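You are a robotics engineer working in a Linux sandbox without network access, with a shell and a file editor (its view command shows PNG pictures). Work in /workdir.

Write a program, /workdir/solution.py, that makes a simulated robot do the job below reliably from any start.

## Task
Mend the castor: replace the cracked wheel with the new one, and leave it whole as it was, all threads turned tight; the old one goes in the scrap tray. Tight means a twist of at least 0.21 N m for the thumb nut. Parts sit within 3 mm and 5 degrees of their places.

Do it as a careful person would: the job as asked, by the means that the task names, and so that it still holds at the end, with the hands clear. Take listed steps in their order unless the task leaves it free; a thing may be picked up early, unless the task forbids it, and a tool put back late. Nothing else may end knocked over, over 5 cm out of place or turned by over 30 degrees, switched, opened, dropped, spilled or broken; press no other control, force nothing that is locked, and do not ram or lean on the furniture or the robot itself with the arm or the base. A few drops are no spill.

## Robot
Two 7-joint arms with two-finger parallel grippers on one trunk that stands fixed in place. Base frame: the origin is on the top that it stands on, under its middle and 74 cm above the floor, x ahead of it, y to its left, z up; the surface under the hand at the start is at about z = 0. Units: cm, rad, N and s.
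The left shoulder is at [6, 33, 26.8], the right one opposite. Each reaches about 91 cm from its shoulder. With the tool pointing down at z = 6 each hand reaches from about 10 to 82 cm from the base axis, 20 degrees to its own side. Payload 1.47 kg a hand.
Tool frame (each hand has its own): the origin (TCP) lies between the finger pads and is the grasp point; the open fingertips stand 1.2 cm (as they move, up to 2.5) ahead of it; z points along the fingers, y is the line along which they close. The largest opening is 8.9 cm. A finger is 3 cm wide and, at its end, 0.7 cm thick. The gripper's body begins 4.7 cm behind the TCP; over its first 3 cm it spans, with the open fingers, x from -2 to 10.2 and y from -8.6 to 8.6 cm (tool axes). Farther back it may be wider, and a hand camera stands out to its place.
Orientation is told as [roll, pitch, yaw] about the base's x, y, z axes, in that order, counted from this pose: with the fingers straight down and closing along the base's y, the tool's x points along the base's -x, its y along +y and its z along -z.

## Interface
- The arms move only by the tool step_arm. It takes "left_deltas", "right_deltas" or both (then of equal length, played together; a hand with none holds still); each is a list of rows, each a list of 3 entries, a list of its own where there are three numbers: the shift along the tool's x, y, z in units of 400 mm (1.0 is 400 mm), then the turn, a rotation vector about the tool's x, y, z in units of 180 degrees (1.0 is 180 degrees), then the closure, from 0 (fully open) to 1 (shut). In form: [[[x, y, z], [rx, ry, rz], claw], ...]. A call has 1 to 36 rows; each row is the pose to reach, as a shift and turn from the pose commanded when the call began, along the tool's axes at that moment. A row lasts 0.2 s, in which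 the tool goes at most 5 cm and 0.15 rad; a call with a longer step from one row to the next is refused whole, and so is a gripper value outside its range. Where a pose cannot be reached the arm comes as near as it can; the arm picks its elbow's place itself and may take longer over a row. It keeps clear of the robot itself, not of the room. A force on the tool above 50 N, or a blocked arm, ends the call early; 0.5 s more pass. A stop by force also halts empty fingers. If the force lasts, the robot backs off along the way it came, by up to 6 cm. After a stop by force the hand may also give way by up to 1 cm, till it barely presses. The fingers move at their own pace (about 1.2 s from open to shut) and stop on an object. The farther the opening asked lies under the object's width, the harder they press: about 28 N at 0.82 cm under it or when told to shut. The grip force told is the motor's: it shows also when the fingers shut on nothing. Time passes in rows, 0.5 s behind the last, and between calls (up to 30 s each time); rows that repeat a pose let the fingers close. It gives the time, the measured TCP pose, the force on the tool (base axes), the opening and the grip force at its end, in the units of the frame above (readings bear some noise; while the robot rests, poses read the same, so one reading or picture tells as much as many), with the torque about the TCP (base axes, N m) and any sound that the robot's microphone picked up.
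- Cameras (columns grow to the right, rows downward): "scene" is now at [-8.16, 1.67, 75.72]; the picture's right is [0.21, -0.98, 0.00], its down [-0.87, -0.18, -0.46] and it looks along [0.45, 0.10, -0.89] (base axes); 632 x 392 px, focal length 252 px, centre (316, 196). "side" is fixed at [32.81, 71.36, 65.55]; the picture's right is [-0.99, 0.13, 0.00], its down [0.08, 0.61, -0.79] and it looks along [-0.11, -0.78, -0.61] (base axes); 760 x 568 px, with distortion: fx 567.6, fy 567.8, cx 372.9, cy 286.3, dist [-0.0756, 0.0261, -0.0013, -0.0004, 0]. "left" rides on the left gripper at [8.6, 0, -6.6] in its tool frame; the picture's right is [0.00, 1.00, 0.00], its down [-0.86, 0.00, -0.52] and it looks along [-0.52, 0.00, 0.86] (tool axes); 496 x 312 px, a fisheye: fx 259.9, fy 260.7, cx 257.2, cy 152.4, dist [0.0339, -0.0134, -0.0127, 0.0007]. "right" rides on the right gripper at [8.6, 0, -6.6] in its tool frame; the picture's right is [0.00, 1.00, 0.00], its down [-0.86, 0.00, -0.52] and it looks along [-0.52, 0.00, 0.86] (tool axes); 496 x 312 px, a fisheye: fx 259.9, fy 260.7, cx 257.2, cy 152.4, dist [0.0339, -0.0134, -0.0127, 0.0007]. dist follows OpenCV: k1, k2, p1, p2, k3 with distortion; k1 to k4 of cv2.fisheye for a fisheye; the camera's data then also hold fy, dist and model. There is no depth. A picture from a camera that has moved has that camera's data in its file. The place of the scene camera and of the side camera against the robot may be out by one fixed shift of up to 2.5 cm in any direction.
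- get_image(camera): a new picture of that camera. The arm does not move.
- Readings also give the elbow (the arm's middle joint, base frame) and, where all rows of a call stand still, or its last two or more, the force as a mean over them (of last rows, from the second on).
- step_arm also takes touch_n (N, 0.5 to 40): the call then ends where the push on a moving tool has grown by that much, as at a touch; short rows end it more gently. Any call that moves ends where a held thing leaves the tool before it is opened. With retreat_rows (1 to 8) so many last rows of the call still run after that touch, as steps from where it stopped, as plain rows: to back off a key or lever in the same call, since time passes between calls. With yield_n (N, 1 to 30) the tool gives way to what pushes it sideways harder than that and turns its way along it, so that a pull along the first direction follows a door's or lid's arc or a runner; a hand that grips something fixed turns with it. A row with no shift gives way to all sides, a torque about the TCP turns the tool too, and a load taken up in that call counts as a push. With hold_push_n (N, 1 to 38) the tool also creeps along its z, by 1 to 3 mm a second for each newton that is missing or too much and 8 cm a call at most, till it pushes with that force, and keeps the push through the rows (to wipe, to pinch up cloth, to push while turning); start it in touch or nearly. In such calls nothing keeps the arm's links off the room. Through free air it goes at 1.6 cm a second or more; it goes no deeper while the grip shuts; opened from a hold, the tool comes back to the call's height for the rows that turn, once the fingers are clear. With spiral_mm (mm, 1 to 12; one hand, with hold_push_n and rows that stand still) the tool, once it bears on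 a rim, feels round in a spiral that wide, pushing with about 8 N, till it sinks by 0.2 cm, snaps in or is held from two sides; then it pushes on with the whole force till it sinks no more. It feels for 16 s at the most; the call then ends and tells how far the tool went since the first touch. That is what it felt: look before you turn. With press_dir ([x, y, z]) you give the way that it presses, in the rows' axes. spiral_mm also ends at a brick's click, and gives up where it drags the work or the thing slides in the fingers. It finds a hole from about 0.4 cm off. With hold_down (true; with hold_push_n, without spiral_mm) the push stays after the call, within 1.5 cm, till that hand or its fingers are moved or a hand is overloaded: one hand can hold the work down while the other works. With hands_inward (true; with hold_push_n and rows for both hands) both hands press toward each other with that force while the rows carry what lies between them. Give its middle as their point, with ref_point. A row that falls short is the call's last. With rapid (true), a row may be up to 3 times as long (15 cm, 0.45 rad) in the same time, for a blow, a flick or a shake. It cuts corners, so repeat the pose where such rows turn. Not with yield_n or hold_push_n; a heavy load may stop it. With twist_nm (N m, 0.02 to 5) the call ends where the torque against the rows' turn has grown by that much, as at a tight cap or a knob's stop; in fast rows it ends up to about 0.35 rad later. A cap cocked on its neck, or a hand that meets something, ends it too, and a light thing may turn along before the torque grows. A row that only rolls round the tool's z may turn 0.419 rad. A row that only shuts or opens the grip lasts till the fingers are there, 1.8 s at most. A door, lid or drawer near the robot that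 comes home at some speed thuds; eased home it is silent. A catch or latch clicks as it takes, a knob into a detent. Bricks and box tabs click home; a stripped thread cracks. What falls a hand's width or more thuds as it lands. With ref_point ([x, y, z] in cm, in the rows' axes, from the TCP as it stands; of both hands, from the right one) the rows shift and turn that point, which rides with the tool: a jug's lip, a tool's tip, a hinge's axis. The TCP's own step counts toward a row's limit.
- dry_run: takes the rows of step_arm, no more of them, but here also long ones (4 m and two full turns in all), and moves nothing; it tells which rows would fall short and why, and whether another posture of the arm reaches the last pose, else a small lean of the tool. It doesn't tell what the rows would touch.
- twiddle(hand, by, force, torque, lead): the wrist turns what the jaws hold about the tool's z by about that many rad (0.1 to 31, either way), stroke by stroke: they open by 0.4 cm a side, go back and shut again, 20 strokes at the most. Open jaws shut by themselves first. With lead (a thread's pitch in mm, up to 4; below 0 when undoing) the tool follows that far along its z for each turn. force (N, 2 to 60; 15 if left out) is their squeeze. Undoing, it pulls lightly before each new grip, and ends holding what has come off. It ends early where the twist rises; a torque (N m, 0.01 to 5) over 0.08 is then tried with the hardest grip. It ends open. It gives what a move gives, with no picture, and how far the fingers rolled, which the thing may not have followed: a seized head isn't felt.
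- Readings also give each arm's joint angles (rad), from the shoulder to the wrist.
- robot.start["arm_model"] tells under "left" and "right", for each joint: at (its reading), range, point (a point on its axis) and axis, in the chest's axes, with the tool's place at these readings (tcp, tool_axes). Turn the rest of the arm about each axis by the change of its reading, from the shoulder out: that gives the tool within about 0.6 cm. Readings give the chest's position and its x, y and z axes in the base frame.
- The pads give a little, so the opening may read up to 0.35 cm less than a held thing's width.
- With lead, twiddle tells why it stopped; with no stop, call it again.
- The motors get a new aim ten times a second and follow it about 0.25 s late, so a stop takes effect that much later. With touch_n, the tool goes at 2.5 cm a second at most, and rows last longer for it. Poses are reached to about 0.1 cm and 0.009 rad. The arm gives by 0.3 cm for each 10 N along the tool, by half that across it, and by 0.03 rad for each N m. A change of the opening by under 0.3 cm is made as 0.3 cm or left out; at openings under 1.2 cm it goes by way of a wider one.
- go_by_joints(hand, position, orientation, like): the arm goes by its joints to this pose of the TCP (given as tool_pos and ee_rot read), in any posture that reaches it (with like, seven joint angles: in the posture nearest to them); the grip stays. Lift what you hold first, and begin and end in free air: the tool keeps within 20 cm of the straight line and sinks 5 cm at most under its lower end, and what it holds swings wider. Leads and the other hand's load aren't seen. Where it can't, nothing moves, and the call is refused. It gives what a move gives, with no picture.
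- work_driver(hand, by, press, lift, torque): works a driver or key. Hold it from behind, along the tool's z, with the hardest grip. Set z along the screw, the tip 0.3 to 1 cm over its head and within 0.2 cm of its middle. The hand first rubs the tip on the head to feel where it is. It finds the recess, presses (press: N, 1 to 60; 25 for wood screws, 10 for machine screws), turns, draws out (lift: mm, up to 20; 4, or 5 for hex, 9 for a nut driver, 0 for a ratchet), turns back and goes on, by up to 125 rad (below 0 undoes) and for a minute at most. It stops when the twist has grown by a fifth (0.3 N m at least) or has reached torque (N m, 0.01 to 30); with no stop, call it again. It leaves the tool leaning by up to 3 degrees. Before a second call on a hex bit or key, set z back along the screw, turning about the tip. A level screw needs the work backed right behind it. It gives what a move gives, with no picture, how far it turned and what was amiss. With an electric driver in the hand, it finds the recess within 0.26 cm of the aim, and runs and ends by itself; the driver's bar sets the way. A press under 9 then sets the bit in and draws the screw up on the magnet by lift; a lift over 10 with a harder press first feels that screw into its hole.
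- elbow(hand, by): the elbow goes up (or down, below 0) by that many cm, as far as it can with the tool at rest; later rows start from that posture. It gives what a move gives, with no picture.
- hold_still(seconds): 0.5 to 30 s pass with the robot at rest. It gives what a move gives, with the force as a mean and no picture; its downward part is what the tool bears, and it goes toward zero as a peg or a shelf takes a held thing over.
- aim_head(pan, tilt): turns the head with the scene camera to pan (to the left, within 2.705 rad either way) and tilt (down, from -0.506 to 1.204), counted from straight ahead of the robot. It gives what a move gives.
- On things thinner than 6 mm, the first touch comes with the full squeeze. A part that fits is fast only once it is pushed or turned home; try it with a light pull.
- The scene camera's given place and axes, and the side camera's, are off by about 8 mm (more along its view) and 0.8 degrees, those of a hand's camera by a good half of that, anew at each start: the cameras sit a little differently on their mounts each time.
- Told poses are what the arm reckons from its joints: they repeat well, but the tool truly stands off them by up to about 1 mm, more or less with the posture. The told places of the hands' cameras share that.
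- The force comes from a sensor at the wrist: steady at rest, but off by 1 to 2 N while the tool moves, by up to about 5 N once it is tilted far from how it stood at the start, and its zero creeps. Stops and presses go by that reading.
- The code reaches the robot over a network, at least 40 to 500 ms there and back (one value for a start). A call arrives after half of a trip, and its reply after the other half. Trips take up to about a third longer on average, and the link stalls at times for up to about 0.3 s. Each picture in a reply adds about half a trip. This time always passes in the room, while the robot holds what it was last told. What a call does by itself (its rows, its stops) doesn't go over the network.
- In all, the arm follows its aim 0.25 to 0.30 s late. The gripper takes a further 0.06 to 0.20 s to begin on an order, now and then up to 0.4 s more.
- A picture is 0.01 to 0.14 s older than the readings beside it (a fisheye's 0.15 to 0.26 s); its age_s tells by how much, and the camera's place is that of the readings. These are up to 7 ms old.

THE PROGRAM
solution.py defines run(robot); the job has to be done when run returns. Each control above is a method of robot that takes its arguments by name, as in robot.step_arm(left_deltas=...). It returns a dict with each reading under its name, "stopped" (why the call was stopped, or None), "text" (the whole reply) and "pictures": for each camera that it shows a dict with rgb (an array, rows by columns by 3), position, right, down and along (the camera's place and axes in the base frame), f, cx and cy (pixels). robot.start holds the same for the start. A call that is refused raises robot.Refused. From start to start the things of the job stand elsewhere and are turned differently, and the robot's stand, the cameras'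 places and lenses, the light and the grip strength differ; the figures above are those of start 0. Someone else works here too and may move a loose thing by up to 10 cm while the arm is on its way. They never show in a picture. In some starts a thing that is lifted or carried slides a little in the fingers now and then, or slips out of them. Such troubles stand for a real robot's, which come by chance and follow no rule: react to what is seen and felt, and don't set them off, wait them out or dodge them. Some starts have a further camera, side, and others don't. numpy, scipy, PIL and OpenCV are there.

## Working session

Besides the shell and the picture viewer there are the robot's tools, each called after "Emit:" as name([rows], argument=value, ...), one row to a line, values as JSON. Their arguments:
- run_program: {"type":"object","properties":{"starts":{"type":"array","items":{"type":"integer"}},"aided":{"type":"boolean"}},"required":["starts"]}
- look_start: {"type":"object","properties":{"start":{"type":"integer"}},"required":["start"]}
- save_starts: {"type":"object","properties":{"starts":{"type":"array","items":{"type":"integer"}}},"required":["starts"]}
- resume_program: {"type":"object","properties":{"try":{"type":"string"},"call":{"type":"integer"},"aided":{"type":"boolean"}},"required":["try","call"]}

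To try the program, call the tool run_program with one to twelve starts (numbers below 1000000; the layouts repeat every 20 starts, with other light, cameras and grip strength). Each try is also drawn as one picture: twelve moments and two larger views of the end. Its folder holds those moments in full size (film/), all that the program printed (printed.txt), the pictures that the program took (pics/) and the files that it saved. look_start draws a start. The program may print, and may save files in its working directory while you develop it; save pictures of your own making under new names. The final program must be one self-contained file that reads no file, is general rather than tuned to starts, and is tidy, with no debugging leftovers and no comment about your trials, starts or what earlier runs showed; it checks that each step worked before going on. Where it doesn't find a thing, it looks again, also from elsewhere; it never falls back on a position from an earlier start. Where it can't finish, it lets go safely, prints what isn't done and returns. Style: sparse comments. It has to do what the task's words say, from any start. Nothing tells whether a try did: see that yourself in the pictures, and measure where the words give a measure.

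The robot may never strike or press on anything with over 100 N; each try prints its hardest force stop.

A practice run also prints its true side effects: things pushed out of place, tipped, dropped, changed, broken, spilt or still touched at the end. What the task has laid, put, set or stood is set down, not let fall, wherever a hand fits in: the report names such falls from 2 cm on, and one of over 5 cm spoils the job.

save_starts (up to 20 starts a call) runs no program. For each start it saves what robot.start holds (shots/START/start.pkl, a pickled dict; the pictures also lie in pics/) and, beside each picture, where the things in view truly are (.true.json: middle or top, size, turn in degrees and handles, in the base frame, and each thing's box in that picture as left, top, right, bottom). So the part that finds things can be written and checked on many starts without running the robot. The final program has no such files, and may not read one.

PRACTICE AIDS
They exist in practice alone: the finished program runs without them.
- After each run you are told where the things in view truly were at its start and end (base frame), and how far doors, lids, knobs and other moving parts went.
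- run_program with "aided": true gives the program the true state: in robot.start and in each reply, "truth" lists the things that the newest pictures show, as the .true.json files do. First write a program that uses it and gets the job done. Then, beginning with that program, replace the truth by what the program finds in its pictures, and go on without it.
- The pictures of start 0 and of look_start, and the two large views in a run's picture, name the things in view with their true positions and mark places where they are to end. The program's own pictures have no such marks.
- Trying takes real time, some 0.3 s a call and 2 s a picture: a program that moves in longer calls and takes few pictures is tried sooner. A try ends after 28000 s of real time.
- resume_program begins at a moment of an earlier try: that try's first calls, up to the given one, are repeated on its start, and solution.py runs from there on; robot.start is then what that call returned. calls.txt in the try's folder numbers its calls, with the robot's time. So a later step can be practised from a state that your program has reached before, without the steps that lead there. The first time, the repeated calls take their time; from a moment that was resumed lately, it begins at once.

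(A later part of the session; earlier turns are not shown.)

```bash
cd /workdir; sed -n 480,930p solution.py
```

```text
        for view in views:
            rays = view.origin - centres
            facing = (rays * axes).sum(1) / np.linalg.norm(rays, axis=1)
            for side, rings in WHEEL_FACES.items():
                for radius, z, weight in rings:
                    values, seen = self.sample(view, red, (centres + z * axes)[:, None] + radius * circles)
                    fits += weight * ramp(side * facing, 0.0, 0.2) * ((values - 0.4) * seen).mean(1) / len(views)
        return fits

    def find_wheel(self, views, near):
        """The middle and the axis of a wheel that lies any way near a point, and a score."""
        random, best = np.random.default_rng(0), []
        for side in np.vstack([UP, -UP, lifted(spokes(5), 0)]):
            elite, spread = np.r_[near, 5 * side][None], 2.0
            for _ in range(12):
                trials = elite[random.integers(len(elite), size=400)] + random.normal(0, spread, (400, 6))
                trials[:, 3:] *= 5 / np.linalg.norm(trials[:, 3:], axis=1, keepdims=True)
                fits = self.wheel_fits(views, trials[:, :3], trials[:, 3:] / 5)
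                elite, spread = trials[np.argsort(fits)[-12:]], 0.74 * spread
            best.append((elite.mean(0)[:3], unit(elite.mean(0)[3:]), float(fits.max())))
        return max(best, key=lambda fit: fit[2])

    def rim(self, view, centre, z):
        """Pixels on the edge between a wheel's red rim and its tyre."""
        rays, radii = spokes(48), RIM + np.arange(-0.9, 0.9, 0.03)
        values, seen = self.sample(view, redness, lifted(centre + rays[:, None] * radii[:, None], z))
        fall = -np.gradient(cv2.GaussianBlur(values, (0, 0), 2, sigmaY=0.01), axis=1)
        good = seen.all(1) & (fall.max(1) > 0.35 * np.percentile(fall.max(1), 75))
        return view.pixels(lifted(centre + rays * radii[fall.argmax(1), None], z), self.mount)[good]

    def calibrate(self, views, axle):
        """Fits the camera's mount and the axle's place to the old wheel's rim, seen from all round."""
        z = WHEEL.seat + RIM_HEIGHT
        places = [self.find([view], castor_look, axle, 2.5, 0.15)[0] for view in views]
        edges = [self.rim(view, place, z) for view, place in zip(views, places)]
        circle = spokes(180)[np.arange(181) % 180]

        def misfit(values):
            errors = [values[:3] / 0.4, values[3:6] / 0.01, [(values[8] - RIM) / 0.05]]
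            for view, pixels in zip(views, edges):
                line = view.pixels(lifted(values[6:8] + values[8] * circle, z), values[:6])
                nearest = np.linalg.norm(pixels[:, None] - line[:-1], axis=-1).argmin(1)
                along, off = line[nearest + 1] - line[nearest], pixels - line[nearest]
                errors.append((along[:, 0] * off[:, 1] - along[:, 1] * off[:, 0]) / np.linalg.norm(along, axis=1))
            return np.concatenate(errors)
        fit = least_squares(misfit, np.r_[self.mount, np.mean(places, 0), RIM], loss='soft_l1', x_scale='jac')
        self.mount = fit.x[:6]
        return fit.x[6:8], float(np.median(np.abs(fit.fun)))


def turned(offsets, turn):
    return offsets @ np.array([[np.cos(turn), -np.sin(turn)], [np.sin(turn), np.cos(turn)]])


def outside(offsets, turn, box):
    """The distance outward from a turned box, given by two corners."""
    local = turned(offsets, turn)
    return np.maximum(box[0] - local, local - box[1]).max(-1)


def edge_field(image, faint):
    """Each pixel's edge direction as a vector at twice its angle, so that dark on light equals light on dark."""
    down, right = np.gradient(np.atleast_3d(image), axis=(0, 1))
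    field = ((right + 1j * down) ** 2).sum(-1)
    field /= np.abs(field) + faint ** 2
    return np.dstack([field.real, field.imag]).astype(np.float32)


def sketch(rings, size=71):
    """The edge field of a turned solid, given by rings of points (row, column, depth) about its middle."""
    image, faces = np.zeros((size, size), np.uint8), np.arange(1, len(rings))
    for face in faces if rings[0, :, 2].mean() > rings[-1, :, 2].mean() else faces[::-1]:
        corners = 16 * (rings[face - 1:face + 1, :, 1::-1].reshape(-1, 2) + size // 2)
        cv2.fillConvexPoly(image, cv2.convexHull(corners.astype(np.int32)), int(face), shift=4)
    return unit(edge_field(cv2.GaussianBlur((image[..., None] == faces).astype(np.float32), (0, 0), 1.0), 0.25))


def rests(slant):
    """The ways that a small part's top can point: up, down, level, and at a slant all round."""
    return np.vstack([UP, -UP, lifted(spokes(24), 0), lifted(spokes(24), slant) / np.hypot(1, slant)])


def wheel_look(ring, z, inner=2.0):
    z += RIM_HEIGHT
    return ring(red, z, inner, RIM - 0.1) * (1 - ring(red, z, RIM + 0.15, 4.9))


def red_look(ring, z):
    return 1.5 * ring(red, z + RIM_HEIGHT, 0, 3.2)


def castor_look(ring, z):
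    return wheel_look(ring, z + WHEEL.seat, 2.9) * ramp(ring(yellow, z + NUT.seat + 1.2, 0, 2.2), 0.01, 0.08)


def guard_look(ring, z):
    return ring(black, z + 0.6, 0.8, 2.5) * (1 - ring(black, z + 0.6, 2.7, 3.6))


def nut_look(ring, z):
    return ring(yellow, z + 1.1, 0.5, 1.5) * (1 - ring(yellow, z + 1.1, 1.7, 2.8))


def cap_look(ring, z):
    contrast = ring(whitish, z + 1.3, 0, 0.8) - ring(whitish, z + 1.3, 1.3, 2.3)
    return np.clip(contrast, 0, 1.2) * ramp(ring(light, z + 1.3, 0, 0.8) - ring(light, z + 1.3, 1.2, 1.9), -0.05, 0.12)


# Rings as (radius, height about the middle, weight of red on it), for the hub's side and the underside.
WHEEL_FACES = {1: ((0.9, 1.8, -0.3), (1.45, 1.4, 0.5), (3.65, 0.4, 0.8), (4.2, 0.5, -0.7)),
               -1: ((2.4, -1.8, 0.4), (3.65, -1.8, 0.7), (4.2, -1.8, -0.7))}
# The size of a pixel in a sketch, the profile as (radius, height about the middle) from the underside up, and the rests.
SHAPES = {CAP: (0.06, ((0, -0.9), (BORE, -0.9), (0.9, -0.9), (0.9, 0.45), (0.45, 0.9), (0, 0.9)), rests(-1.0)),
          NUT: (0.06, ((0, -0.8), (BORE, -0.8), (0.93, -0.8), (0.93, -0.2), (1.5, -0.2), (1.5, 0.8), (BORE, 0.8), (0, 0.8)),
                rests(0.95)),
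          GUARD: (0.1, ((0, -0.5), (BORE, -0.5), (2.5, -0.5), (2.5, 0.5), (BORE, 0.5), (0, 0.5)),
                  np.vstack([UP, lifted(spokes(24), 0)]))}


class Bench:
    """A plan of the table: the castor, the tray and the loose parts; all else that isn't bare counts as tall."""

    def __init__(self, eye, views, axle, wheel, tray, tray_turn):
        self.axle, self.tray, self.tray_turn = axle, tray, tray_turn
        self.fitted, self.places = {OLD_WHEEL, GUARD, NUT, CAP}, {WHEEL: wheel}
        near = grid(axle, 20, 0.5)
        plate = eye.plan(views, blue, near, PLATE_HEIGHT)[0]
        self.turn = max(np.radians(np.arange(0, 360, 2)), key=lambda turn: plate[outside(near - axle, turn, PLATE) < 0].sum())
        cells = self.cells = grid((35, 0), 70, 0.5)
        free = (eye.plan(views, bare, cells, 0)[0] > 0.6) & (eye.plan(views, seam, cells, 0)[0] < 0.5)
        free |= ((outside(cells - axle, self.turn, PLATE) < 2.5) | (np.linalg.norm(cells - wheel, axis=-1) < 7.5)
                 | (outside(cells - tray, tray_turn, TRAY) < 3.5))
        regions = label(free)[0]
        taken = binary_opening(regions != regions[tuple(np.round((axle - cells[0, 0]) / 0.5).astype(int))], np.ones((4, 4)))
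        blobs = label(taken)[0]
        taken &= np.bincount(blobs.ravel())[blobs] > 120
        self.room = 0.5 * (distance_transform_edt(~taken) - distance_transform_edt(taken)) + 0.5
        self.walls = ConvexHull(np.vstack([cells[~taken], [(-20, -60), (-20, 60)]])).equations

    def solids(self, points, but=None):
        """For each thing, how far outside its outline the points are, and the heights that it spans."""
        offsets, in_tray = points - self.axle, outside(points - self.tray, self.tray_turn, TRAY)
        radius = np.linalg.norm(offsets, axis=-1)
        yield np.full(radius.shape, -9.0), -99, 0.0
        yield map_coordinates(self.room, np.moveaxis(points - self.cells[0, 0], -1, 0) / 0.5, order=1, mode='nearest'), 0, TALL
        yield in_tray, 0, TRAY_FLOOR
        yield np.abs(in_tray) - 0.2, 0, TRAY_HEIGHT
        yield outside(offsets, self.turn, PLATE), 0, PLATE_HEIGHT
        yield outside(offsets, self.turn, FORK), 0, FORK_HEIGHT
        yield radius - 2.6, 0, WHEEL.seat
        yield radius - 0.4, 0, STUD_TOP
        stands = [(part, radius, part.seat) for part in self.fitted]
        stands += [(part, np.linalg.norm(points - place, axis=-1), 0.0) for part, place in self.places.items()]
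        for part, distance, floor in stands:
            if part is not but:
                yield distance - part.radius, floor, floor + min(part.height, TYRE_HEIGHT)
                yield distance - part.width / 2, floor, floor + part.height

    def surface(self, places, margin=0.0, but=None):
        """The height of the highest thing within a margin of each place."""
        return np.max([np.where(distance < margin, top, 0) for distance, _, top in self.solids(places, but)], 0)

    def hand_room(self, poses, gap, but=None, bold=False):
        """How far sideways the hand stays from anything at its height; bold, it counts on tall things leaning away."""
        points, rooms = np.vstack([hand_points(pose, gap) for pose in poses]), []
        for distance, low, top in self.solids(points[:, :2], but):
            if bold and top == TALL:
                distance = np.maximum(distance, np.minimum(distance + 0.6 * points[:, 2], 0.1 * distance))
            rooms.append(np.where((low - 0.3 < points[:, 2]) & (points[:, 2] < top), distance, 99).min())
        return min(rooms)

    def off_walls(self, poses):
        """Whether the hand stays within the outline of the table that has been seen."""
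        points = np.vstack([hand_points(pose, FULL_GAP)[:, :2] for pose in poses])
        return (points @ self.walls[:, :2].T + self.walls[:, 2]).max() < 1

    def profile(self, line, gap, held):
        """The least TCP heights along a line of poses that clear everything, without dips."""
        points = np.array([hand_points(pose, gap) for pose in line])
        if held:
            underside = np.vstack([[(0, 0)], held.radius * spokes(14), held.radius * spokes(7) / 2])
            points = np.hstack([points, [pose[:3] - grip_pose(held, np.zeros(2), 0, *pose[3:])[:3] + lifted(underside, 0)
                                         for pose in line]])
        margin = 1.4 if held else 2.0
        need = line[:, 2] + (self.surface(points[..., :2], margin, held) + margin - points[..., 2]).max(1)
        need = maximum_filter1d(need, 3, mode='nearest')
        return np.minimum(np.maximum.accumulate(need), np.maximum.accumulate(need[::-1])[::-1])

    def route(self, corners, gap, held=None):
        """A way through poses, ending at the last or at the lowest clear one over it. With a part held it keeps low."""
        line = np.vstack([np.linspace(start, end, 3 + int(np.linalg.norm((end - start) * [0.8, 0.8, 0, 8, 8])))
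                          for start, end in zip(corners, corners[1:])])
        need = self.profile(line, gap, held)
        line[:, 2] = need if held else np.maximum(need, line[:, 2])
        line[0, 2] = max(line[0, 2], corners[0][2])
        return np.vstack([line, raised(corners[-1], max(line[-1, 2] - corners[-1][2], 0))])

    def exposure(self, way, held):
        """Grows with a way's length, and more where the part hangs high, over other things or toward the table's edge."""
        over, height = self.surface(way[1:, :2], held.radius, held) > 2, way[1:, 2] - held.grip
        risk = (height ** 2 / 30 + over * (3 + height)) * (1 + ramp(way[1:, 0] - self.axle[0], 0, -6))
        return np.linalg.norm(np.diff(way[:, :3], axis=0), axis=1) @ (0.5 + risk)

    def carrying_routes(self, start, goal, held):
        """The straight way and ways round one or two corners, the least exposed first."""
        line, detours, ways = (goal - start)[:2], [[]], []
        if np.linalg.norm(line) > 10:
            detours += [[corner] for end in (start, goal) for corner in end[:2] + 16 * spokes(10)]
            detours += [start[:2] + np.outer(shares, line) + side * turned(unit(line), np.pi / 2)
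                        for side in (-17, -13.5, -10, 10, 13.5, 17) for shares in ((0, 0.45), (0, 0.6), (0.5, 1), (0.2, 0.8))]
        for corners in detours:
            places = np.array([start[:2], *corners, goal[:2]])
            covered = np.r_[0, np.cumsum(np.linalg.norm(np.diff(places, axis=0), axis=1) + 1e-6)]
            poses = np.c_[places, start[2:] + np.outer(covered / covered[-1], (goal - start)[2:])]
            if all(within_reach(pose) and pose[0] > 12 and np.linalg.norm(pose[:2] - SHOULDER) > 18 for pose in poses[1:-1]):
                ways.append(self.route(poses, held.width, held))
        return sorted(ways, key=lambda way: self.exposure(way, held))

    def roomy_spots(self, part, near, count):
        """Places with room for the hand all round, the nearest first, and how crowded each still is."""
        cells = self.cells[::6, ::6].reshape(-1, 2)
        crowding = np.maximum(np.abs(np.linalg.norm(cells - SHOULDER, axis=-1) - 46) - 15, 0)
        crowding += np.maximum(20 - cells[:, 0], 0) + np.maximum(22 - np.linalg.norm(cells - SHOULDER * [1, -1], axis=-1), 0)
        for distance, _, top in self.solids(cells, part):
            crowding += (top > 0) * np.maximum((12 if top > 7 else part.radius + 6) - distance, 0)
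        order = np.argsort(np.linalg.norm(cells - near, axis=-1) + 10 * crowding)[:count]
        return zip(cells[order], crowding[order])

    def free_spot(self, part, yaw):
        """A roomy place with a short, low way to it from the axle."""
        def cost(spot):
            way = self.route([at(self.axle, 0, yaw), at(spot[0], 0, yaw)], part.width, part)
            return self.exposure(way, part) + 30 * spot[1]
        return min(self.roomy_spots(part, self.axle, 16), key=cost)[0]

    def likely(self, part, cells, floor, tried):
        """How well each cell will do for a fallen part whose underside is at this height."""
        low, high = self.surface(cells, -0.6, part), self.surface(cells, part.radius, part)
        weight = 1.0 * (low - 1.2 < floor) * (floor < np.where(high < TALL, high, low) + max(part.radius, 1.6))
        wheels = [self.axle if wheel in self.fitted else self.places.get(wheel) for wheel in WHEELS - {part}]
        wheels = [place for place in wheels if place is not None]
        for place in [*tried, *(wheels if part in WHEELS else ())]:
            weight *= np.linalg.norm(cells - place, axis=-1) > part.radius + 0.5
        if part is CAP and floor < 10:
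            local = turned(cells - self.axle, self.turn)
            alike = np.linalg.norm(np.abs(local - PLATE.mean(0)) - BOLTS, axis=-1) < 1.3
            alike |= (outside(cells - self.axle, self.turn, FORK) < 0.3) & (np.linalg.norm(local, axis=-1) > 5)
            alike |= (floor > 1.5) & (np.abs(outside(cells - self.tray, self.tray_turn, TRAY) + 0.4) < 1.6)
            for place in wheels:
                alike |= np.linalg.norm(cells - place, axis=-1) < 1.6
            weight *= 1 - 0.6 * alike
        return weight


SURVEY = (((42, 28), 40, 1.0), ((30, 8), 40, 0.0), ((28, -18), 40, 0.0), ((36, -4), 40, 2.6))
SECOND_SURVEY = (((45, -18), 34, 2.0), ((24, -20), 34, 1.2), ((26, 2), 34, 1.0), ((50, 12), 34, 0.0), ((40, 42), 34, 2.4))
MIDDLE = np.array([38.0, 0.0])
WRISTS = np.arange(-13, 14) * np.pi / 16
TILTS = (0, 0.25, 0.5, 0.72, 0.95, -0.3, -0.55)
FLAT_TILT, BACK_TILT, SLIGHT_TILT = 0.78, -0.6, -0.36
LOOKS = {CAP: cap_look, NUT: nut_look, GUARD: guard_look, WHEEL: wheel_look, OLD_WHEEL: wheel_look}
SURE = {CAP: 0.58, NUT: 0.58, GUARD: 0.42, WHEEL: 0.55, OLD_WHEEL: 0.55}


class Job:
    def __init__(self, robot):
        self.robot, self.arm = robot, Arm(robot)
        self.eye = self.bench = self.axle = self.yaw = None
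        self.strokes, self.astray, self.missed = 0, {}, []

    # Moving

    def way_to(self, goal):
        """A clear way on which the hand spins only while upright, so that the wrist does not turn over."""
        arm = self.arm
        corners = [arm.pose, arm.unwound(goal)]
        spin = corners[1][3] - corners[0][3] - wrap(bearing(goal) - bearing(arm.pos))
        if abs(spin) > 0.3 and max(abs(arm.tilt), abs(goal[4])) > 0.1 and not arm.holding:
            place, yaw = (arm.pos, arm.yaw) if abs(arm.tilt) <= abs(goal[4]) else (goal, corners[1][3] - spin)
            corners[1:1] = at(place, place[2], yaw), at(place, place[2], yaw + spin)
        return self.bench.route(corners, arm.span, arm.holding)

    def passable(self, way):
        return self.bench.off_walls(way) and self.arm.reaches(way)

    def best_way(self, goal):
        arm = self.arm
        ways = self.bench.carrying_routes(arm.pose, arm.unwound(goal), arm.holding)[:5] if arm.holding else []
        way = next(filter(self.passable, ways), None)
        return self.way_to(goal) if way is None else way

    def go_home(self):
        """Ends with a move by the joints, which undoes a cramped or twisted posture."""
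        arm = self.arm
        with suppress(Cramped):
            arm.follow(self.way_to(HOME) if self.bench else [at(arm.pos, max(arm.pos[2], HOME[2]), arm.yaw), arm.unwound(HOME)])
        with suppress(Cramped):
            arm.height(HOME[2])
        arm.straighten()

    def travel(self, goal, rest=2):
        arm = self.arm
        with suppress(Cramped):
            arm.follow(self.best_way(goal), rest=rest)
            if arm.holding or not arm.askew:
                return
        self.go_home()
        arm.follow(self.best_way(goal), rest=rest)

    def reaches(self, poses):
        return self.passable([*self.way_to(raised(poses[0], 3)), *map(self.arm.unwound, poses)])

    def choose(self, plans):
        """The cheapest of some (cost, poses) that the arm gets through."""
        for _ in range(min(len(plans), 16)):
            plans.sort(key=lambda plan: plan[0])
            poses = plans.pop(0)[1]
            if self.reaches(poses):
                return poses
            plans = [(cost + 1.5 * (len(other) == len(poses) and np.abs((other[-1] - poses[-1])[3:] * [1, 4]).sum() < 0.7), other)
                     for cost, other in plans]
        raise Trouble('a place is out of reach')

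    # Looking

    def survey(self, stations):
        arm, views = self.arm, []
        self.go_home()
        for station in stations:
            arm.go(at(*station, 0.3), rest=2)
            views.append(arm.view())
        return views

    def calibrate(self, axle):
        views = []
        self.arm.go(at(axle, 36, easy_yaw(axle) + 0.8))
        for wrist, z in ((0.8, 26), (2.36, 17.5), (0.79, 17.5), (-0.79, 17.5), (-2.36, 17.5), (-0.6, 23)):
            self.arm.go(at(axle, z, easy_yaw(axle) + wrist), rest=2)
            views.append(self.arm.view())
        self.axle, misfit = self.eye.calibrate(views, axle)
        if misfit > 0.8 or np.linalg.norm(self.axle - axle) > 2.5:
            raise Trouble('the axle is not clearly seen')

    def look_round(self):
        self.arm.last = park_right(self.robot)
        views = []
        for stations in (SURVEY, SECOND_SURVEY):
            views += self.survey(stations)
            eye = self.eye = self.eye or Eye(views)
            if self.axle is None:
                axle, score = eye.find(views, castor_look, MIDDLE, 45, 0.4)
                if score < 0.25:
                    continue
                self.calibrate(axle)
            wheel, wheel_score = eye.find(views, wheel_look, MIDDLE, 55, 0.4,
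                                          allowed=lambda cells: np.linalg.norm(cells - self.axle, axis=-1) > 10)
            tray, turn, tray_score = eye.find_tray(views, MIDDLE, 55)
            if wheel_score > 0.6 and tray_score > 0.4:
                self.bench = Bench(eye, views, self.axle, wheel, tray, turn)
                self.yaw = self.axle_yaw()
                return self.feel_axle()
        raise Trouble('the castor, the new wheel or the tray is not to be seen')

    def axle_yaw(self):
        """The yaw for work on the axle that keeps the hand farthest from tall things."""
        def cost(wrist):
            pose = at(self.axle, 16.5, easy_yaw(self.axle) + wrist)
            return abs(wrist + 0.6) - min(self.bench.hand_room([pose], GUARD.width), 9)
        return easy_yaw(self.axle) + min(WRISTS, key=cost)

    def views_round(self, place, z):
        """Views of a place from four sides, or from as near it as the arm gets."""
        self.arm.set_gap(FULL_GAP)
        inward, views = (MIDDLE - place) / max(np.linalg.norm(MIDDLE - place), 1), []
        wrists = np.array([-2.36, -0.79, 0.79, 2.36]) * (1 if self.arm.wrist < 0 else -1)
        for over in place + np.outer((0, 6, 12, 20), inward):
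            for wrist in wrists:
                pose = at(over, z, easy_yaw(over) + wrist)
                way = self.way_to(pose)
                if within_reach(way[-1]) and self.passable(way):
                    self.travel(pose)
                    views.append(self.arm.view())
            if len(views) > 2:
                break
        return views

    def sweep(self, views, part, centre, half, step, floors, tried=(), look=None):
        """The likeliest place of a part, the height of its underside there, and a score."""
        hits = [(*self.eye.find(views, look or LOOKS[part], centre, half, step, floor,
                                lambda cells: self.bench.likely(part, cells, floor, tried)), floor) for floor in floors]
        place, score, floor = max(hits, key=lambda hit: hit[1])
        return place, floor, score

    def confirm(self, part, place, floor, tried):
        """From near by: a part's place, the height of its underside and, of a wheel, its axis; or None."""
        if part in WHEELS:
            middle, axis, score = self.eye.find_wheel(self.views_round(place, floor + 17), np.r_[place, floor + RIM_HEIGHT])
            buried = middle[2] + 1 < self.bench.surface(middle[None, :2], -0.6, part)[0] < TALL
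            return (middle[:2], middle[2] - part.height / 2, axis) if score > SURE[part] and not buried else None
        place, floor, score = self.sweep(self.views_round(place, floor + 11), part, place, 2.5, 0.12,
                                         floor + np.arange(-8, 9) * 0.3, tried)
        return (place, floor, UP) if score > SURE[part] else None

    def locate(self, part, tried):
        """Looks for a part round where it last was and then everywhere, and checks each find."""
        last = self.astray[part]
        for stations in (None, SURVEY, SECOND_SURVEY):
            views = self.survey(stations) if stations else self.views_round(last, 22)
            for _ in range(3):
                place, floor, score = self.sweep(views, part, *((MIDDLE, 58, 0.3) if stations else (last, 32, 0.25)),
                                                 (0.0, 2.2, 7.5, 10.1, part.lands), tried, red_look if part in WHEELS else None)
                if score < 0.7 * SURE[part]:
                    break
                if found := self.confirm(part, place, floor, tried):
                    return found
                tried.append(place)
        raise Trouble(f'the {part.name} is not to be found')

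    # Taking up and setting down

    def grips(self, part, place, floor=0.0, axis=UP, centre=False):
        """The best pose to take a part with; to centre it, after one across that, if there is room."""
        plans, yaws = [], easy_yaw(place) + WRISTS
        leans, cants = np.transpose([slant(axis, yaw) for yaw in yaws])
        costs = 0.1 * np.abs(WRISTS + 0.6) + 5 * cants
        costs += sum(3 * np.cos(yaws - pose[3]) ** 4 for pose in self.missed if np.linalg.norm(pose[:2] - place) < 5)
        for tilt in TILTS:
            poses = [grip_pose(part, place, floor, yaw, tilt, lean) for yaw, lean in zip(yaws, leans)]
            rooms = [min(self.bench.hand_room([pose, backed(pose, 2.5), backed(pose, 5)], part.opening, part, bold=True), 2.0)
                     if within_reach(pose) and cant < 0.25 and -0.65 < tilt - lean < 1.15 and self.bench.off_walls([pose]) else -9
                     for pose, lean, cant in zip(poses, leans, cants)]
            for k, pose in enumerate(poses):
                cost = costs[k] + 2 * (tilt != 0) + (tilt - leans[k]) ** 2
                if rooms[k] > -2.5:
                    plans.append((cost - rooms[k] - 2 * min(rooms[k] - 0.3, 0), [pose]))
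                for first in (k - 8, k + 8) if centre and tilt == 0 else ():
                    if 0 <= first < len(poses) and (room := min(rooms[min(k, first):max(k, first) + 1])) > 0.5:
                        plans.append((cost + 0.05 * abs(WRISTS[first]) - room - 1.6, [poses[first], pose]))
        return self.choose(plans)

    def grasp(self, part, pose):
        """Lowers the open fingers round a part and shuts them; tells whether it is between them."""
        arm = self.arm
        if arm.go(pose, step=0.5, touch=7):
            return False
        arm.settle(pose, within=0.06)
        return arm.shut(part)

    def approach(self, part, pose, over=0.0):
        """Brings the open fingers near a grip, by feel where the way is not known to be clear; tells whether it worked."""
        arm, near = self.arm, backed(pose, 5.5)
```

```bash
cd /workdir; sed -n 930,1368p solution.py
```

```text
        arm, near = self.arm, backed(pose, 5.5)
        arm.set_gap(part.opening)
        self.travel(raised(near, over))
        if arm.pos[2] > near[2] + 0.5 and arm.go(near, step=1.0, rest=2, touch=5):
            self.missed.append(pose)
            arm.height(arm.pos[2] + 3)
            return False
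        return True

    def pick(self, part):
        """Takes a part that stands on the table."""
        arm = self.arm
        for _ in range(4):
            place = self.bench.places[part]
            poses = self.grips(part, place, centre=part is not OLD_WHEEL)
            if not self.approach(part, poses[0]):
                continue
            seen, _, score = self.sweep([arm.view()], part, place, 3, 0.08, [0.0])
            if score < 0.65:
                seen, _, score = self.sweep(self.views_round(place, 10), part, place, 3, 0.08, [0.0])
                if score >= 0.58 and not self.approach(part, poses[0]):
                    continue
            if score < 0.58:
                break
            self.bench.places[part] = seen
            if np.linalg.norm(seen - place) > 1.2:
                continue
            for pose in poses + np.r_[seen - place, 0, 0, 0]:
                if arm.holding:
                    arm.open(part.opening)
                    arm.go(raised(pose, 0.4))
                if not self.grasp(part, pose):
                    self.missed.append(pose)
                    break
            if arm.holding:
                del self.bench.places[part]
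                return
            arm.open(part.opening)
        raise Astray(f'the {part.name} is not as it was left')

    def set_down(self, part, place, floor=0.0):
        """Stands the held part on a place; tells whether it touched down at the height that its grip leads to expect."""
        arm = self.arm
        tilt = arm.tilt * (abs(arm.tilt) > 0.1)
        poses = [grip_pose(part, place, floor, easy_yaw(place) + wrist, tilt) for wrist in WRISTS]
        pose, = self.choose([(abs(arm.unwound(pose)[3] - arm.yaw) - 2 * min(self.bench.hand_room([pose], part.opening, part), 2.5),
                              [pose]) for pose in poses if within_reach(pose)])
        self.travel(raised(pose, 1.5), rest=0)
        if not arm.go(raised(pose, -0.9), step=0.15, touch=2.5):
            raise Trouble(f'the {part.name} met no table')
        excess = arm.pos[2] - pose[2]
        arm.open(part.opening)
        self.bench.places[part] = np.array(place)
        arm.height(arm.pos[2] + 4, step=1.5)
        return -0.1 < excess < 0.35

    # Getting back a part that has fallen or been moved

    def grab(self, part, place, floor, axis=UP):
        """Takes a part however it lies; tells whether it came."""
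        arm = self.arm
        pose, = self.grips(part, place, floor, axis)
        if not self.approach(part, pose, 4 * (part.radius > 4)):
            return False
        if arm.go(pose, step=0.3, touch=4):
            arm.nudge(UP * 0.2)
        stuck = not arm.shut(part, any_way=True) or arm.go(backed(arm.pose, 2.5), step=0.4, touch=10)
        if not stuck and np.linalg.norm(place - self.axle) < part.radius:
            stuck = arm.height(max(arm.pos[2], STUD_TOP + part.grip + 0.8), step=0.4, touch=12)
        if stuck:
            self.missed.append(pose)
            arm.open(part.opening)
            arm.go(backed(arm.pose, 4), step=1.5, touch=10)
        return not stuck

    def tilting_place(self, part, near, tilt):
        """A place with room to tilt the hand this far, in the plane of the arm."""
        plans = []
        for place, crowding in self.bench.roomy_spots(part, near, 150):
            poses = [grip_pose(part, place, 0.0, easy_yaw(place), angle) for angle in (0.0, tilt)]
            room = min(self.bench.hand_room(poses, part.opening, part), 5)
            if room > 1.5 and all(map(within_reach, poses)):
                cramp = max(42 + 6 * tilt - np.linalg.norm(place - SHOULDER), 0)
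                plans.append((0.06 * np.linalg.norm(place - near) + crowding + 0.3 * cramp - 0.5 * room, poses))
        return self.choose(plans)[0][:2]

    def inspect(self, part, place):
        """Where a small part lies on the table and which way its top points, or None."""
        views = self.views_round(place, 4.0)
        place, _, score = self.sweep(views, part, place, 5, 0.1, (-0.3, 0.0, 0.3, part.radius - part.height / 2))
        place, axis, fit = self.eye.find_pose(views, part, place)
        return (place, axis) if score > 0.7 * SURE[part] and fit > 2.2 else None

    def turn_part(self, part, place, axis):
        """Takes the part at one tilt of the hand and sets it down at another, or first lines it up for that."""
        arm, inverted = self.arm, axis[2] < -0.9
        wrist = 0.0 if inverted else wrap(np.arctan2(-axis[1], -axis[0]) - easy_yaw(place))
        wrist = wrap(2 * wrist) / 2 if part is GUARD else wrist
        yaw = easy_yaw(place) + np.clip(wrist, -WRIST_LIMIT, WRIST_LIMIT)
        first, second = (FLAT_TILT, BACK_TILT) if inverted else (SLIGHT_TILT, FLAT_TILT)
        take = grip_pose(part, place, -0.1, yaw, first)
        if abs(wrist) < 0.45 and self.bench.hand_room([take], part.opening, part) > 0.5 and self.reaches([take]):
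            spot = self.tilting_place(part, place, second)
        else:
            spot, take, second = self.tilting_place(part, place, first), grip_pose(part, place, -0.1, yaw), 0.0
        arm.set_gap(part.opening)
        self.travel(at(place, 6, yaw), rest=0)
        arm.go(raised(take, 3), rest=1)
        if arm.go(take, step=0.2, touch=3):
            arm.nudge(UP * 0.2)
        if not arm.shut(part, any_way=True):
            spot = place
        else:
            arm.follow([raised(arm.pose, 2), at(place, 5, arm.yaw)], step=1.5)
            self.travel(at(spot, 5, easy_yaw(spot)), rest=0)
            arm.go(at(spot - second * heading(easy_yaw(spot)), 4.6, easy_yaw(spot), second))
            arm.height(1.2, step=0.15, touch=2.5)
        arm.open(part.opening)
        arm.follow([raised(arm.pose, 4), at(arm.pos, 7, arm.yaw)], step=1.5)
        return spot

    def stand_up(self, part, spot):
        """Turns a small part on the open table until its top is up."""
        for _ in range(12):
            found = self.inspect(part, spot)
            if found is None:
                raise Astray(f'the {part.name} has rolled away')
            self.bench.places[part], axis = found
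            if axis[2] > 0.9:
                return
            spot = self.bench.places[part] = self.turn_part(part, *found)
        raise Trouble(f'the {part.name} does not stand up')

    def level(self, part, skew):
        """Carries a wheel that hangs askew to a roomy place, and tilts the hand there to set it down flat."""
        arm = self.arm
        arm.holding = dangling(part)
        spot = self.tilting_place(part, arm.pos[:2], skew)
        self.travel(at(arm.pos, arm.pos[2], arm.yaw), rest=0)
        self.travel(at(spot, 12, easy_yaw(spot)), rest=0)
        arm.go(raised(grip_pose(part, spot, 0.0, easy_yaw(spot), skew), 6))
        arm.holding = part
        self.set_down(part, spot)
        return self.bench.places.pop(part)

    def recover_wheel(self, part, place, floor, axis):
        """Takes a wheel by its hub or, if that is underneath, by its tyre; tells whether it is ready to be carried on."""
        if axis[2] > 0.98 and floor < 0.5 and self.bench.surface(place[None], part.radius - 0.5, part)[0] == 0:
            self.bench.places[part] = place
            return True
        if axis[2] < -0.3 and part is WHEEL:
            raise Trouble('the new wheel lies upside down')
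        held, axis = (UPTURNED, -axis) if axis[2] < -0.3 else (part, axis)
        if not self.grab(held, place, floor, axis):
            return False
        skew = self.arm.tilt - slant(axis, self.arm.yaw)[0]
        if part is OLD_WHEEL and max(abs(skew), abs(skew - self.arm.tilt)) < 0.33:
            return True
        self.astray[part] = self.level(held, skew)
        return False

    def recover_small(self, part, place, floor):
        """Leaves a part upright on the open table; tells whether that worked."""
        surface = self.bench.surface(place[None], part.radius, part)[0]
        if surface == 0 and floor < 0.7:
            found = self.inspect(part, place)
            if found and found[1][2] > 0.9:
                self.bench.places[part] = found[0]
                return True
            place, floor = found[0] if found else place, 0.0
        elif floor < surface + 0.7 < PLATE_HEIGHT + 1:
            floor = self.bench.surface(place[None], 1.0, part)[0]
        spot = self.tilting_place(part, place, SLIGHT_TILT)
        if not self.grab(part, place, max(floor, 0.0)):
            return False
        self.arm.holding = dangling(part)
        self.set_down(part, spot)
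        self.stand_up(part, spot)
        return True

    def retrieve(self, part):
        """Leaves a lost part at a known place on the table, or in the fingers."""
        tried = []
        for attempt in range(9):
            place, floor, axis = self.locate(part, tried)
            if np.linalg.norm(place - self.axle) < 0.6 and abs(floor - part.lands) < 0.7:
                done = self.grab(part, self.axle, part.lands)
            elif part in WHEELS:
                done = self.recover_wheel(part, place, floor, axis)
            else:
                done = self.recover_small(part, place, floor)
            if done:
                return
            if attempt % 3 == 2 and part not in WHEELS and not self.inspect(part, place):
                tried.append(place)
        raise Trouble(f'the {part.name} could not be taken')

    # Taking apart

    def on_axle(self, z, yaw=None):
        return at(self.axle, z, self.yaw if yaw is None else yaw)

    def grip_on_axle(self, part, yaw=None):
        self.arm.set_gap(part.opening)
        self.travel(self.on_axle(17.5, yaw))
        if not self.grasp(part, self.on_axle(part.seat + part.grip, yaw)):
            raise Astray(f'the {part.name} is not on the axle')

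    def feel_axle(self):
        """Shut on the fixed cap, the fingers draw the hand onto the axle along their line."""
        arm = self.arm
        for yaw in (self.yaw - np.copysign(np.pi / 2, wrap(self.yaw - easy_yaw(self.axle))), self.yaw):
            self.grip_on_axle(CAP, yaw)
            arm.nudge()
            line = arm.rot[:2, 1]
            self.axle = self.axle + line * ((arm.pos[:2] - self.axle) @ line)
            arm.open(CAP.opening)

    def pull_cap(self):
        arm = self.arm
        for _ in range(22):
            arm.nudge(UP * 0.1)
            if arm.heard('pop') or arm.pos[2] > CAP.seat + CAP.grip + 0.8:
                arm.nudge()
                return
        raise Trouble('the cap does not come off')

    def held_fast(self):
        """A light pull on the part in the fingers; if it is loose, it stays lifted a little."""
        arm, z = self.arm, self.arm.pos[2]
        for count in range(1, 9):
            arm.nudge(UP * 0.12)
            if arm.force[2] < arm.idle_force - 3:
                arm.nudge(UP * -0.12 * count)
                return True
            if arm.pos[2] > z + 0.35:
                break
        return False

    def regrip_nut(self, wrist, z):
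        arm = self.arm
        arm.open(NUT.opening)
        arm.play(arm.roll_rows(arm.wrist - wrist))
        arm.settle(self.on_axle(z, arm.yaw))
        if not arm.shut(NUT):
            raise Astray('the nut is not between the fingers')

    def unscrew(self):
        arm, z = self.arm, NUT.seat + NUT.grip
        self.grip_on_axle(NUT, easy_yaw(self.axle) - 2.7)
        for stroke in range(1, 13):
            self.strokes = max(self.strokes, stroke)
            angle = WRIST_LIMIT - arm.wrist
            rise = angle / (2 * np.pi) * PITCH
            arm.play(arm.roll_rows(-angle, -rise))
            if arm.stopped:
                raise Trouble('the nut does not turn')
            if not self.held_fast() and self.lift_off(NUT):
                return
            z = min(z + rise, NUT.lands + NUT.grip)
            self.regrip_nut(-WRIST_LIMIT, z)
        raise Trouble('the nut does not come off')

    def lift_off(self, part):
        """Lifts the held part clear of the stud; tells whether it came."""
        return not self.arm.go(self.on_axle(STUD_TOP + part.grip + 0.8, self.arm.yaw), step=0.4, touch=12)

    def take_off(self, part):
        if part is NUT:
            self.unscrew()
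        else:
            self.grip_on_axle(part)
            if part is CAP:
                self.pull_cap()
            if not self.lift_off(part):
                raise Trouble(f'the {part.name} does not come off')
        self.bench.fitted.discard(part)

    def take(self, part):
        """Gets a part into the fingers from wherever it is."""
        if part in self.astray:
            self.retrieve(part)
            del self.astray[part]
        if part in self.bench.places:
            self.pick(part)
        elif not self.arm.holding:
            self.take_off(part)

    def carry(self, part, deliver):
        """Takes a part and delivers it, until that has worked."""
        for _ in range(9):
            try:
                self.take(part)
                if deliver():
                    return
            except Astray:
                self.bench.places.pop(part, None)
                self.bench.fitted.discard(part)
                self.astray[part] = self.arm.pos[:2]
                self.arm.open(part.opening)
        raise Trouble(f'the {part.name} could not be brought to its place')

    def park(self, part):
        def deliver():
            if not self.set_down(part, place):
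                self.stand_up(part, place)
            return True
        place = self.bench.free_spot(part, self.yaw)
        self.carry(part, deliver)

    def find_tray(self, empty=True):
        bench, arm = self.bench, self.arm
        self.travel(at(bench.tray, 28, easy_yaw(bench.tray) - 0.6, 0.3))
        views = [arm.view()]
        tray, turn, score = self.eye.find_tray(views, bench.tray, 13, empty)
        for stations in (SURVEY, SECOND_SURVEY):
            if score < 0.35:
                views = self.survey(stations)
                tray, turn, score = self.eye.find_tray(views, bench.tray, 25, empty)
        if score < 0.35:
            raise Trouble('the tray is not to be found')
        bench.tray, bench.tray_turn = tray, turn
        return views

    def scrap(self):
        def deliver():
            self.set_down(self.arm.holding, self.bench.tray, TRAY_FLOOR)
            views = self.find_tray(empty=False)
            if self.eye.find(views, red_look, self.bench.tray, 3, 0.2, TRAY_FLOOR)[1] < 0.9:
                raise Astray('the cracked wheel is not in the tray')
            return True
        self.find_tray()
        self.carry(OLD_WHEEL, deliver)

    # Putting together

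    def slide_on(self, part):
        """Lowers the held part over the stud; tells whether it came to rest where it should."""
        arm, over, goal = self.arm, self.on_axle(STUD_TOP + part.grip + 1.2), part.lands + part.grip
        self.travel(over, rest=0)
        arm.go(over)
        arm.settle(over)
        for _ in range(4):
            if not arm.go(at(arm.pos, goal - 0.6, self.yaw), step=0.15, touch=3):
                return False
            if arm.pos[2] >= goal + 0.45:
                arm.play([arm.row()] * 4, hold_push_n=8, spiral_mm=5)
            if arm.pos[2] < goal + 0.45:
                return arm.pos[2] > goal - 0.5
        return False

    def fit(self, part, fasten=lambda: True):
        """Puts a part on the axle and fastens it; where that fails, it is set down and taken up afresh."""
        def deliver():
            if abs(self.arm.tilt) < 0.1 and self.slide_on(part):
                self.bench.fitted.add(part)
                self.arm.open(part.opening)
                if fasten():
                    return True
                self.take_off(part)
            spot = self.bench.free_spot(part, self.yaw)
            self.set_down(part, spot)
            if part not in WHEELS:
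                self.stand_up(part, spot)
            return False
        self.carry(part, deliver)
        self.arm.height(18, step=1.5)

    def screw_nut(self):
        """Tells whether the nut took the thread and got tight down on the guard."""
        arm, z, home, threaded = self.arm, NUT.lands + NUT.grip, NUT.seat + NUT.grip, False
        for stroke in range(14):
            self.regrip_nut(WRIST_LIMIT, z)
            step = 0.25 if stroke < self.strokes - 1 else 0.05
            while arm.wrist > 0.1 - WRIST_LIMIT:
                angle, wrist = min(arm.wrist + WRIST_LIMIT, 35 * step), arm.wrist
                arm.play(arm.roll_rows(angle, angle / (2 * np.pi) * PITCH, step), twist_nm=0.14)
                z -= (wrist - arm.wrist) / (2 * np.pi) * PITCH
                if arm.stopped and self.tighten():
                    arm.open(NUT.opening)
                    return z < home + 0.3
            z = max(z, home - 0.1)
            threaded = threaded or self.held_fast()
            if stroke == 3 and not threaded:
                break
        arm.open(NUT.opening)
        return False

    def tighten(self):
        """Turns on in small steps; tells whether the twist has reached its mark."""
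        arm = self.arm
        for _ in range(30):
            if arm.wrist < -WRIST_LIMIT - 0.1:
                break
            arm.nudge(turn=0.025)
            if arm.twist > TIGHT:
                return True
        return False

    def press_cap(self):
        """Presses the cap with the shut fingertips, unless it sits askew; tells whether it snapped on."""
        arm, top = self.arm, CAP.lands + CAP.height + tip_reach(0)
        arm.height(17.5, step=1.5)
        arm.shut()
        arm.settle(self.on_axle(17))
        if arm.go(self.on_axle(top - 0.7), step=0.1, touch=2.5) and arm.pos[2] < top + 0.15:
            for _ in range(26):
                arm.nudge(np.r_[np.clip(self.axle - arm.pos[:2], -0.1, 0.1), -0.1])
                if arm.heard('snap') or np.linalg.norm(arm.force) > 42:
                    break
        snapped = arm.heard('snap')
        arm.height(18, step=1)
        return snapped

    def clear_away(self):
        arm = self.arm
        arm.open(min(arm.gap + 2.5, FULL_GAP))
        arm.height(max(arm.pos[2], 34))


def run(robot):
    job = Job(robot)
    steps = [('find the castor', job.look_round),
             ('pull off the cap', lambda: job.park(CAP)),
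             ('undo the nut', lambda: job.park(NUT)),
             ('take off the guard', lambda: job.park(GUARD)),
             ('put the cracked wheel in the tray', job.scrap),
             ('fit the new wheel', lambda: job.fit(WHEEL)),
             ('fit the guard', lambda: job.fit(GUARD)),
             ('tighten the nut', lambda: job.fit(NUT, job.screw_nut)),
             ('press on the cap', lambda: job.fit(CAP, job.press_cap))]
    try:
        while steps:
            steps[0][1]()
            steps.pop(0)
        print('The castor is mended.')
    except (Trouble, robot.Refused) as trouble:
        print(f'Stopped: {trouble}. Not done: {"; ".join(name for name, _ in steps)}.')
    job.clear_away()
```

View /workdir/runs/037_start908/film.png

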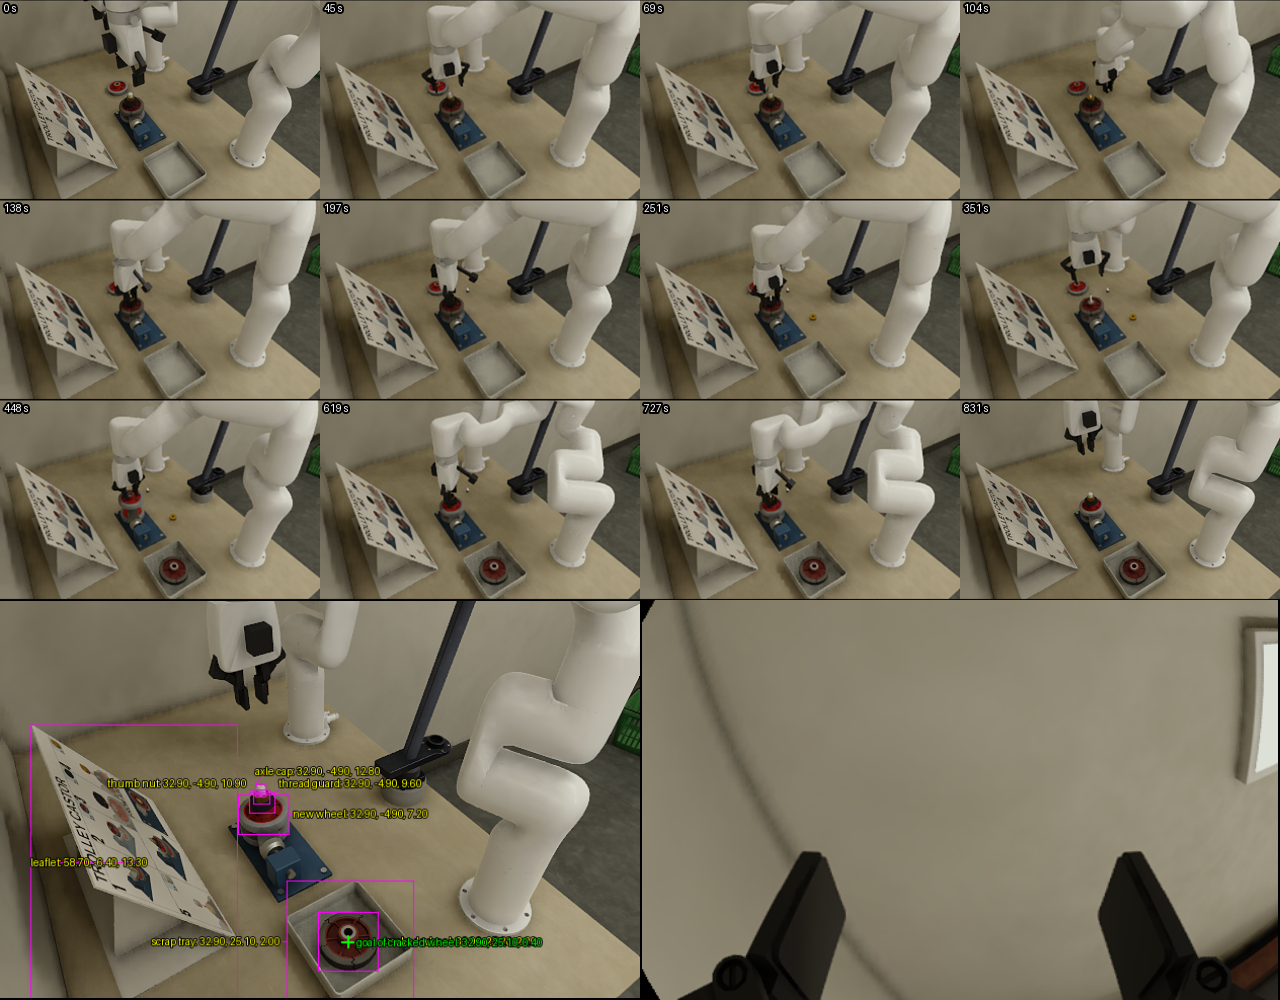

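View /workdir/runs/037_start201/film.png

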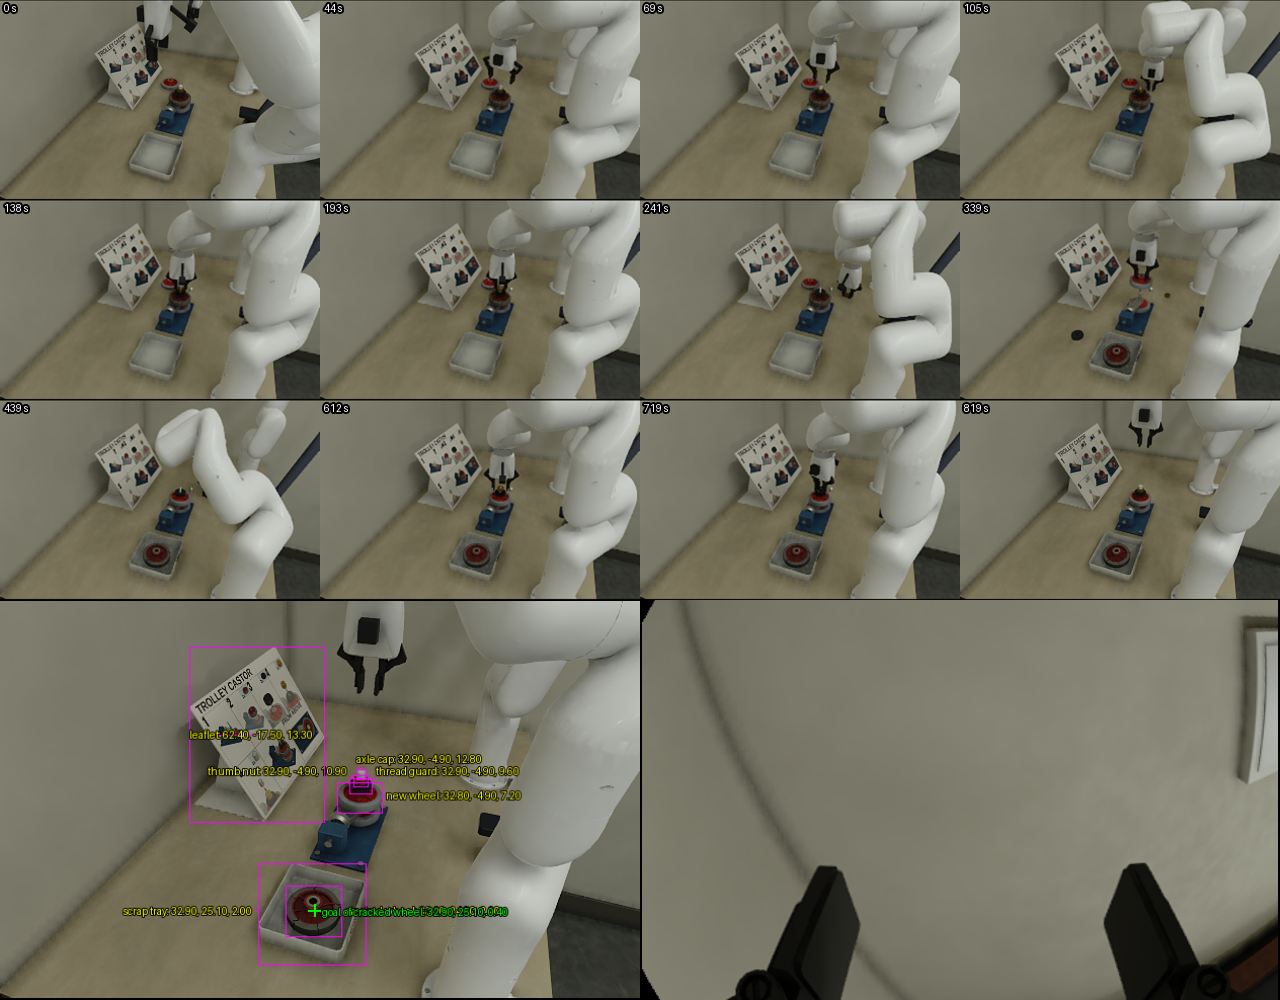

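```bash
cd /workdir; for s in 302 100 201 605 706 908 1109; do echo "== $s"; ls runs/037_start$s/pics | grep -c png; grep get_image runs/037_start$s/calls.txt | awk '{printf "%s@%s ", $1, $2}'; echo; done; ls runs/037_start706/pics | head; head -5 runs/037_start706/calls.txt
```

```text
== 302
20
7@14.2 9@17.1 11@20.2 13@25.5 16@29.2 18@32.9 20@36.6 22@40.3 24@43.9 26@48.0 146@263.4 158@296.5 161@304.0 185@348.6 202@386.4 285@550.1 
== 100
25
7@14.4 9@17.2 11@20.2 13@25.4 16@29.0 18@32.6 20@36.1 22@39.7 24@43.3 26@47.3 142@255.4 158@288.5 161@295.9 186@352.2 211@401.4 304@573.5 374@676.5 377@680.2 380@684.0 383@687.7 386@692.2 
== 201
36
7@15.3 9@18.6 11@22.0 13@27.7 16@31.9 18@36.0 20@40.1 22@44.2 24@48.3 26@52.8 139@273.1 152@308.6 156@319.5 179@384.0 199@426.4 227@500.9 230@505.2 233@509.6 236@514.0 239@517.1 242@521.5 245@525.8 248@530.2 258@551.6 261@556.0 264@560.4 267@564.8 270@567.9 273@572.2 276@576.5 279@580.9 356@752.1 
== 605
34
7@15.1 9@18.3 11@21.7 13@27.2 16@31.4 18@35.4 20@39.4 22@43.4 24@47.4 26@51.8 132@264.5 144@300.2 147@307.5 159@332.2 162@335.3 165@339.6 168@343.8 171@348.6 175@352.9 178@357.1 181@361.3 184@365.5 187@368.8 190@373.0 193@377.4 196@381.8 200@393.5 220@442.3 241@486.9 322@664.5 
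== 706
64
7@14.5 9@17.7 11@21.1 13@26.7 16@31.1 18@35.0 20@39.0 22@43.0 24@47.0 26@51.4 145@275.9 158@311.3 161@319.6 189@371.6 211@415.6 217@424.7 220@428.8 223@433.1 226@437.3 229@441.6 233@445.9 236@450.1 239@454.4 242@458.7 245@462.3 248@466.6 251@471.6 254@476.8 261@494.5 264@499.8 267@505.3 270@509.6 273@514.1 286@536.9 289@541.1 292@545.4 295@549.6 298@553.1 301@557.4 304@561.6 307@565.9 310@569.0 313@573.2 316@577.5 319@581.7 322@586.7 404@755.2 416@776.3 419@780.6 422@784.8 425@789.0 428@793.0 431@797.3 434@801.5 437@805.8 446@827.6 449@831.9 452@836.1 455@840.4 458@845.6 
== 908
53
8@16.3 10@19.6 12@22.9 14@28.6 17@32.8 19@36.9 21@40.9 23@44.9 25@49.0 27@53.4 138@271.3 150@293.2 153@297.4 156@301.8 159@306.2 162@308.8 165@313.1 168@317.4 171@321.7 182@346.6 185@351.0 188@355.3 191@359.7 194@362.4 197@366.8 200@371.1 203@375.4 218@411.3 221@419.4 242@467.2 245@471.4 248@475.7 251@479.9 254@484.3 258@488.6 261@492.9 264@497.2 267@501.6 270@505.3 273@509.7 276@514.1 279@518.5 282@521.7 285@526.0 288@530.4 291@534.6 294@539.4 319@586.0 407@765.6 
== 1109
32
7@15.3 9@18.5 11@22.0 13@27.7 16@32.0 18@36.1 20@40.2 22@44.3 24@48.4 26@52.9 57@109.7 60@114.2 63@118.6 66@123.2 81@154.1 84@158.5 87@162.9 90@167.3 106@200.4 109@204.8 112@209.2 115@213.6 225@418.1 241@457.1 244@465.4 266@529.5 284@573.7 357@728.3 
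000_left.json
000_left.png
000_right.json
000_right.png
000_scene.json
000_scene.png
000_side.json
000_side.png
009_left.json
009_left.png
1 1.3 s step_arm
2 3.1 s go_by_joints
3 8.3 s step_arm
4 9.3 s step_arm
5 10.3 s go_by_joints
```

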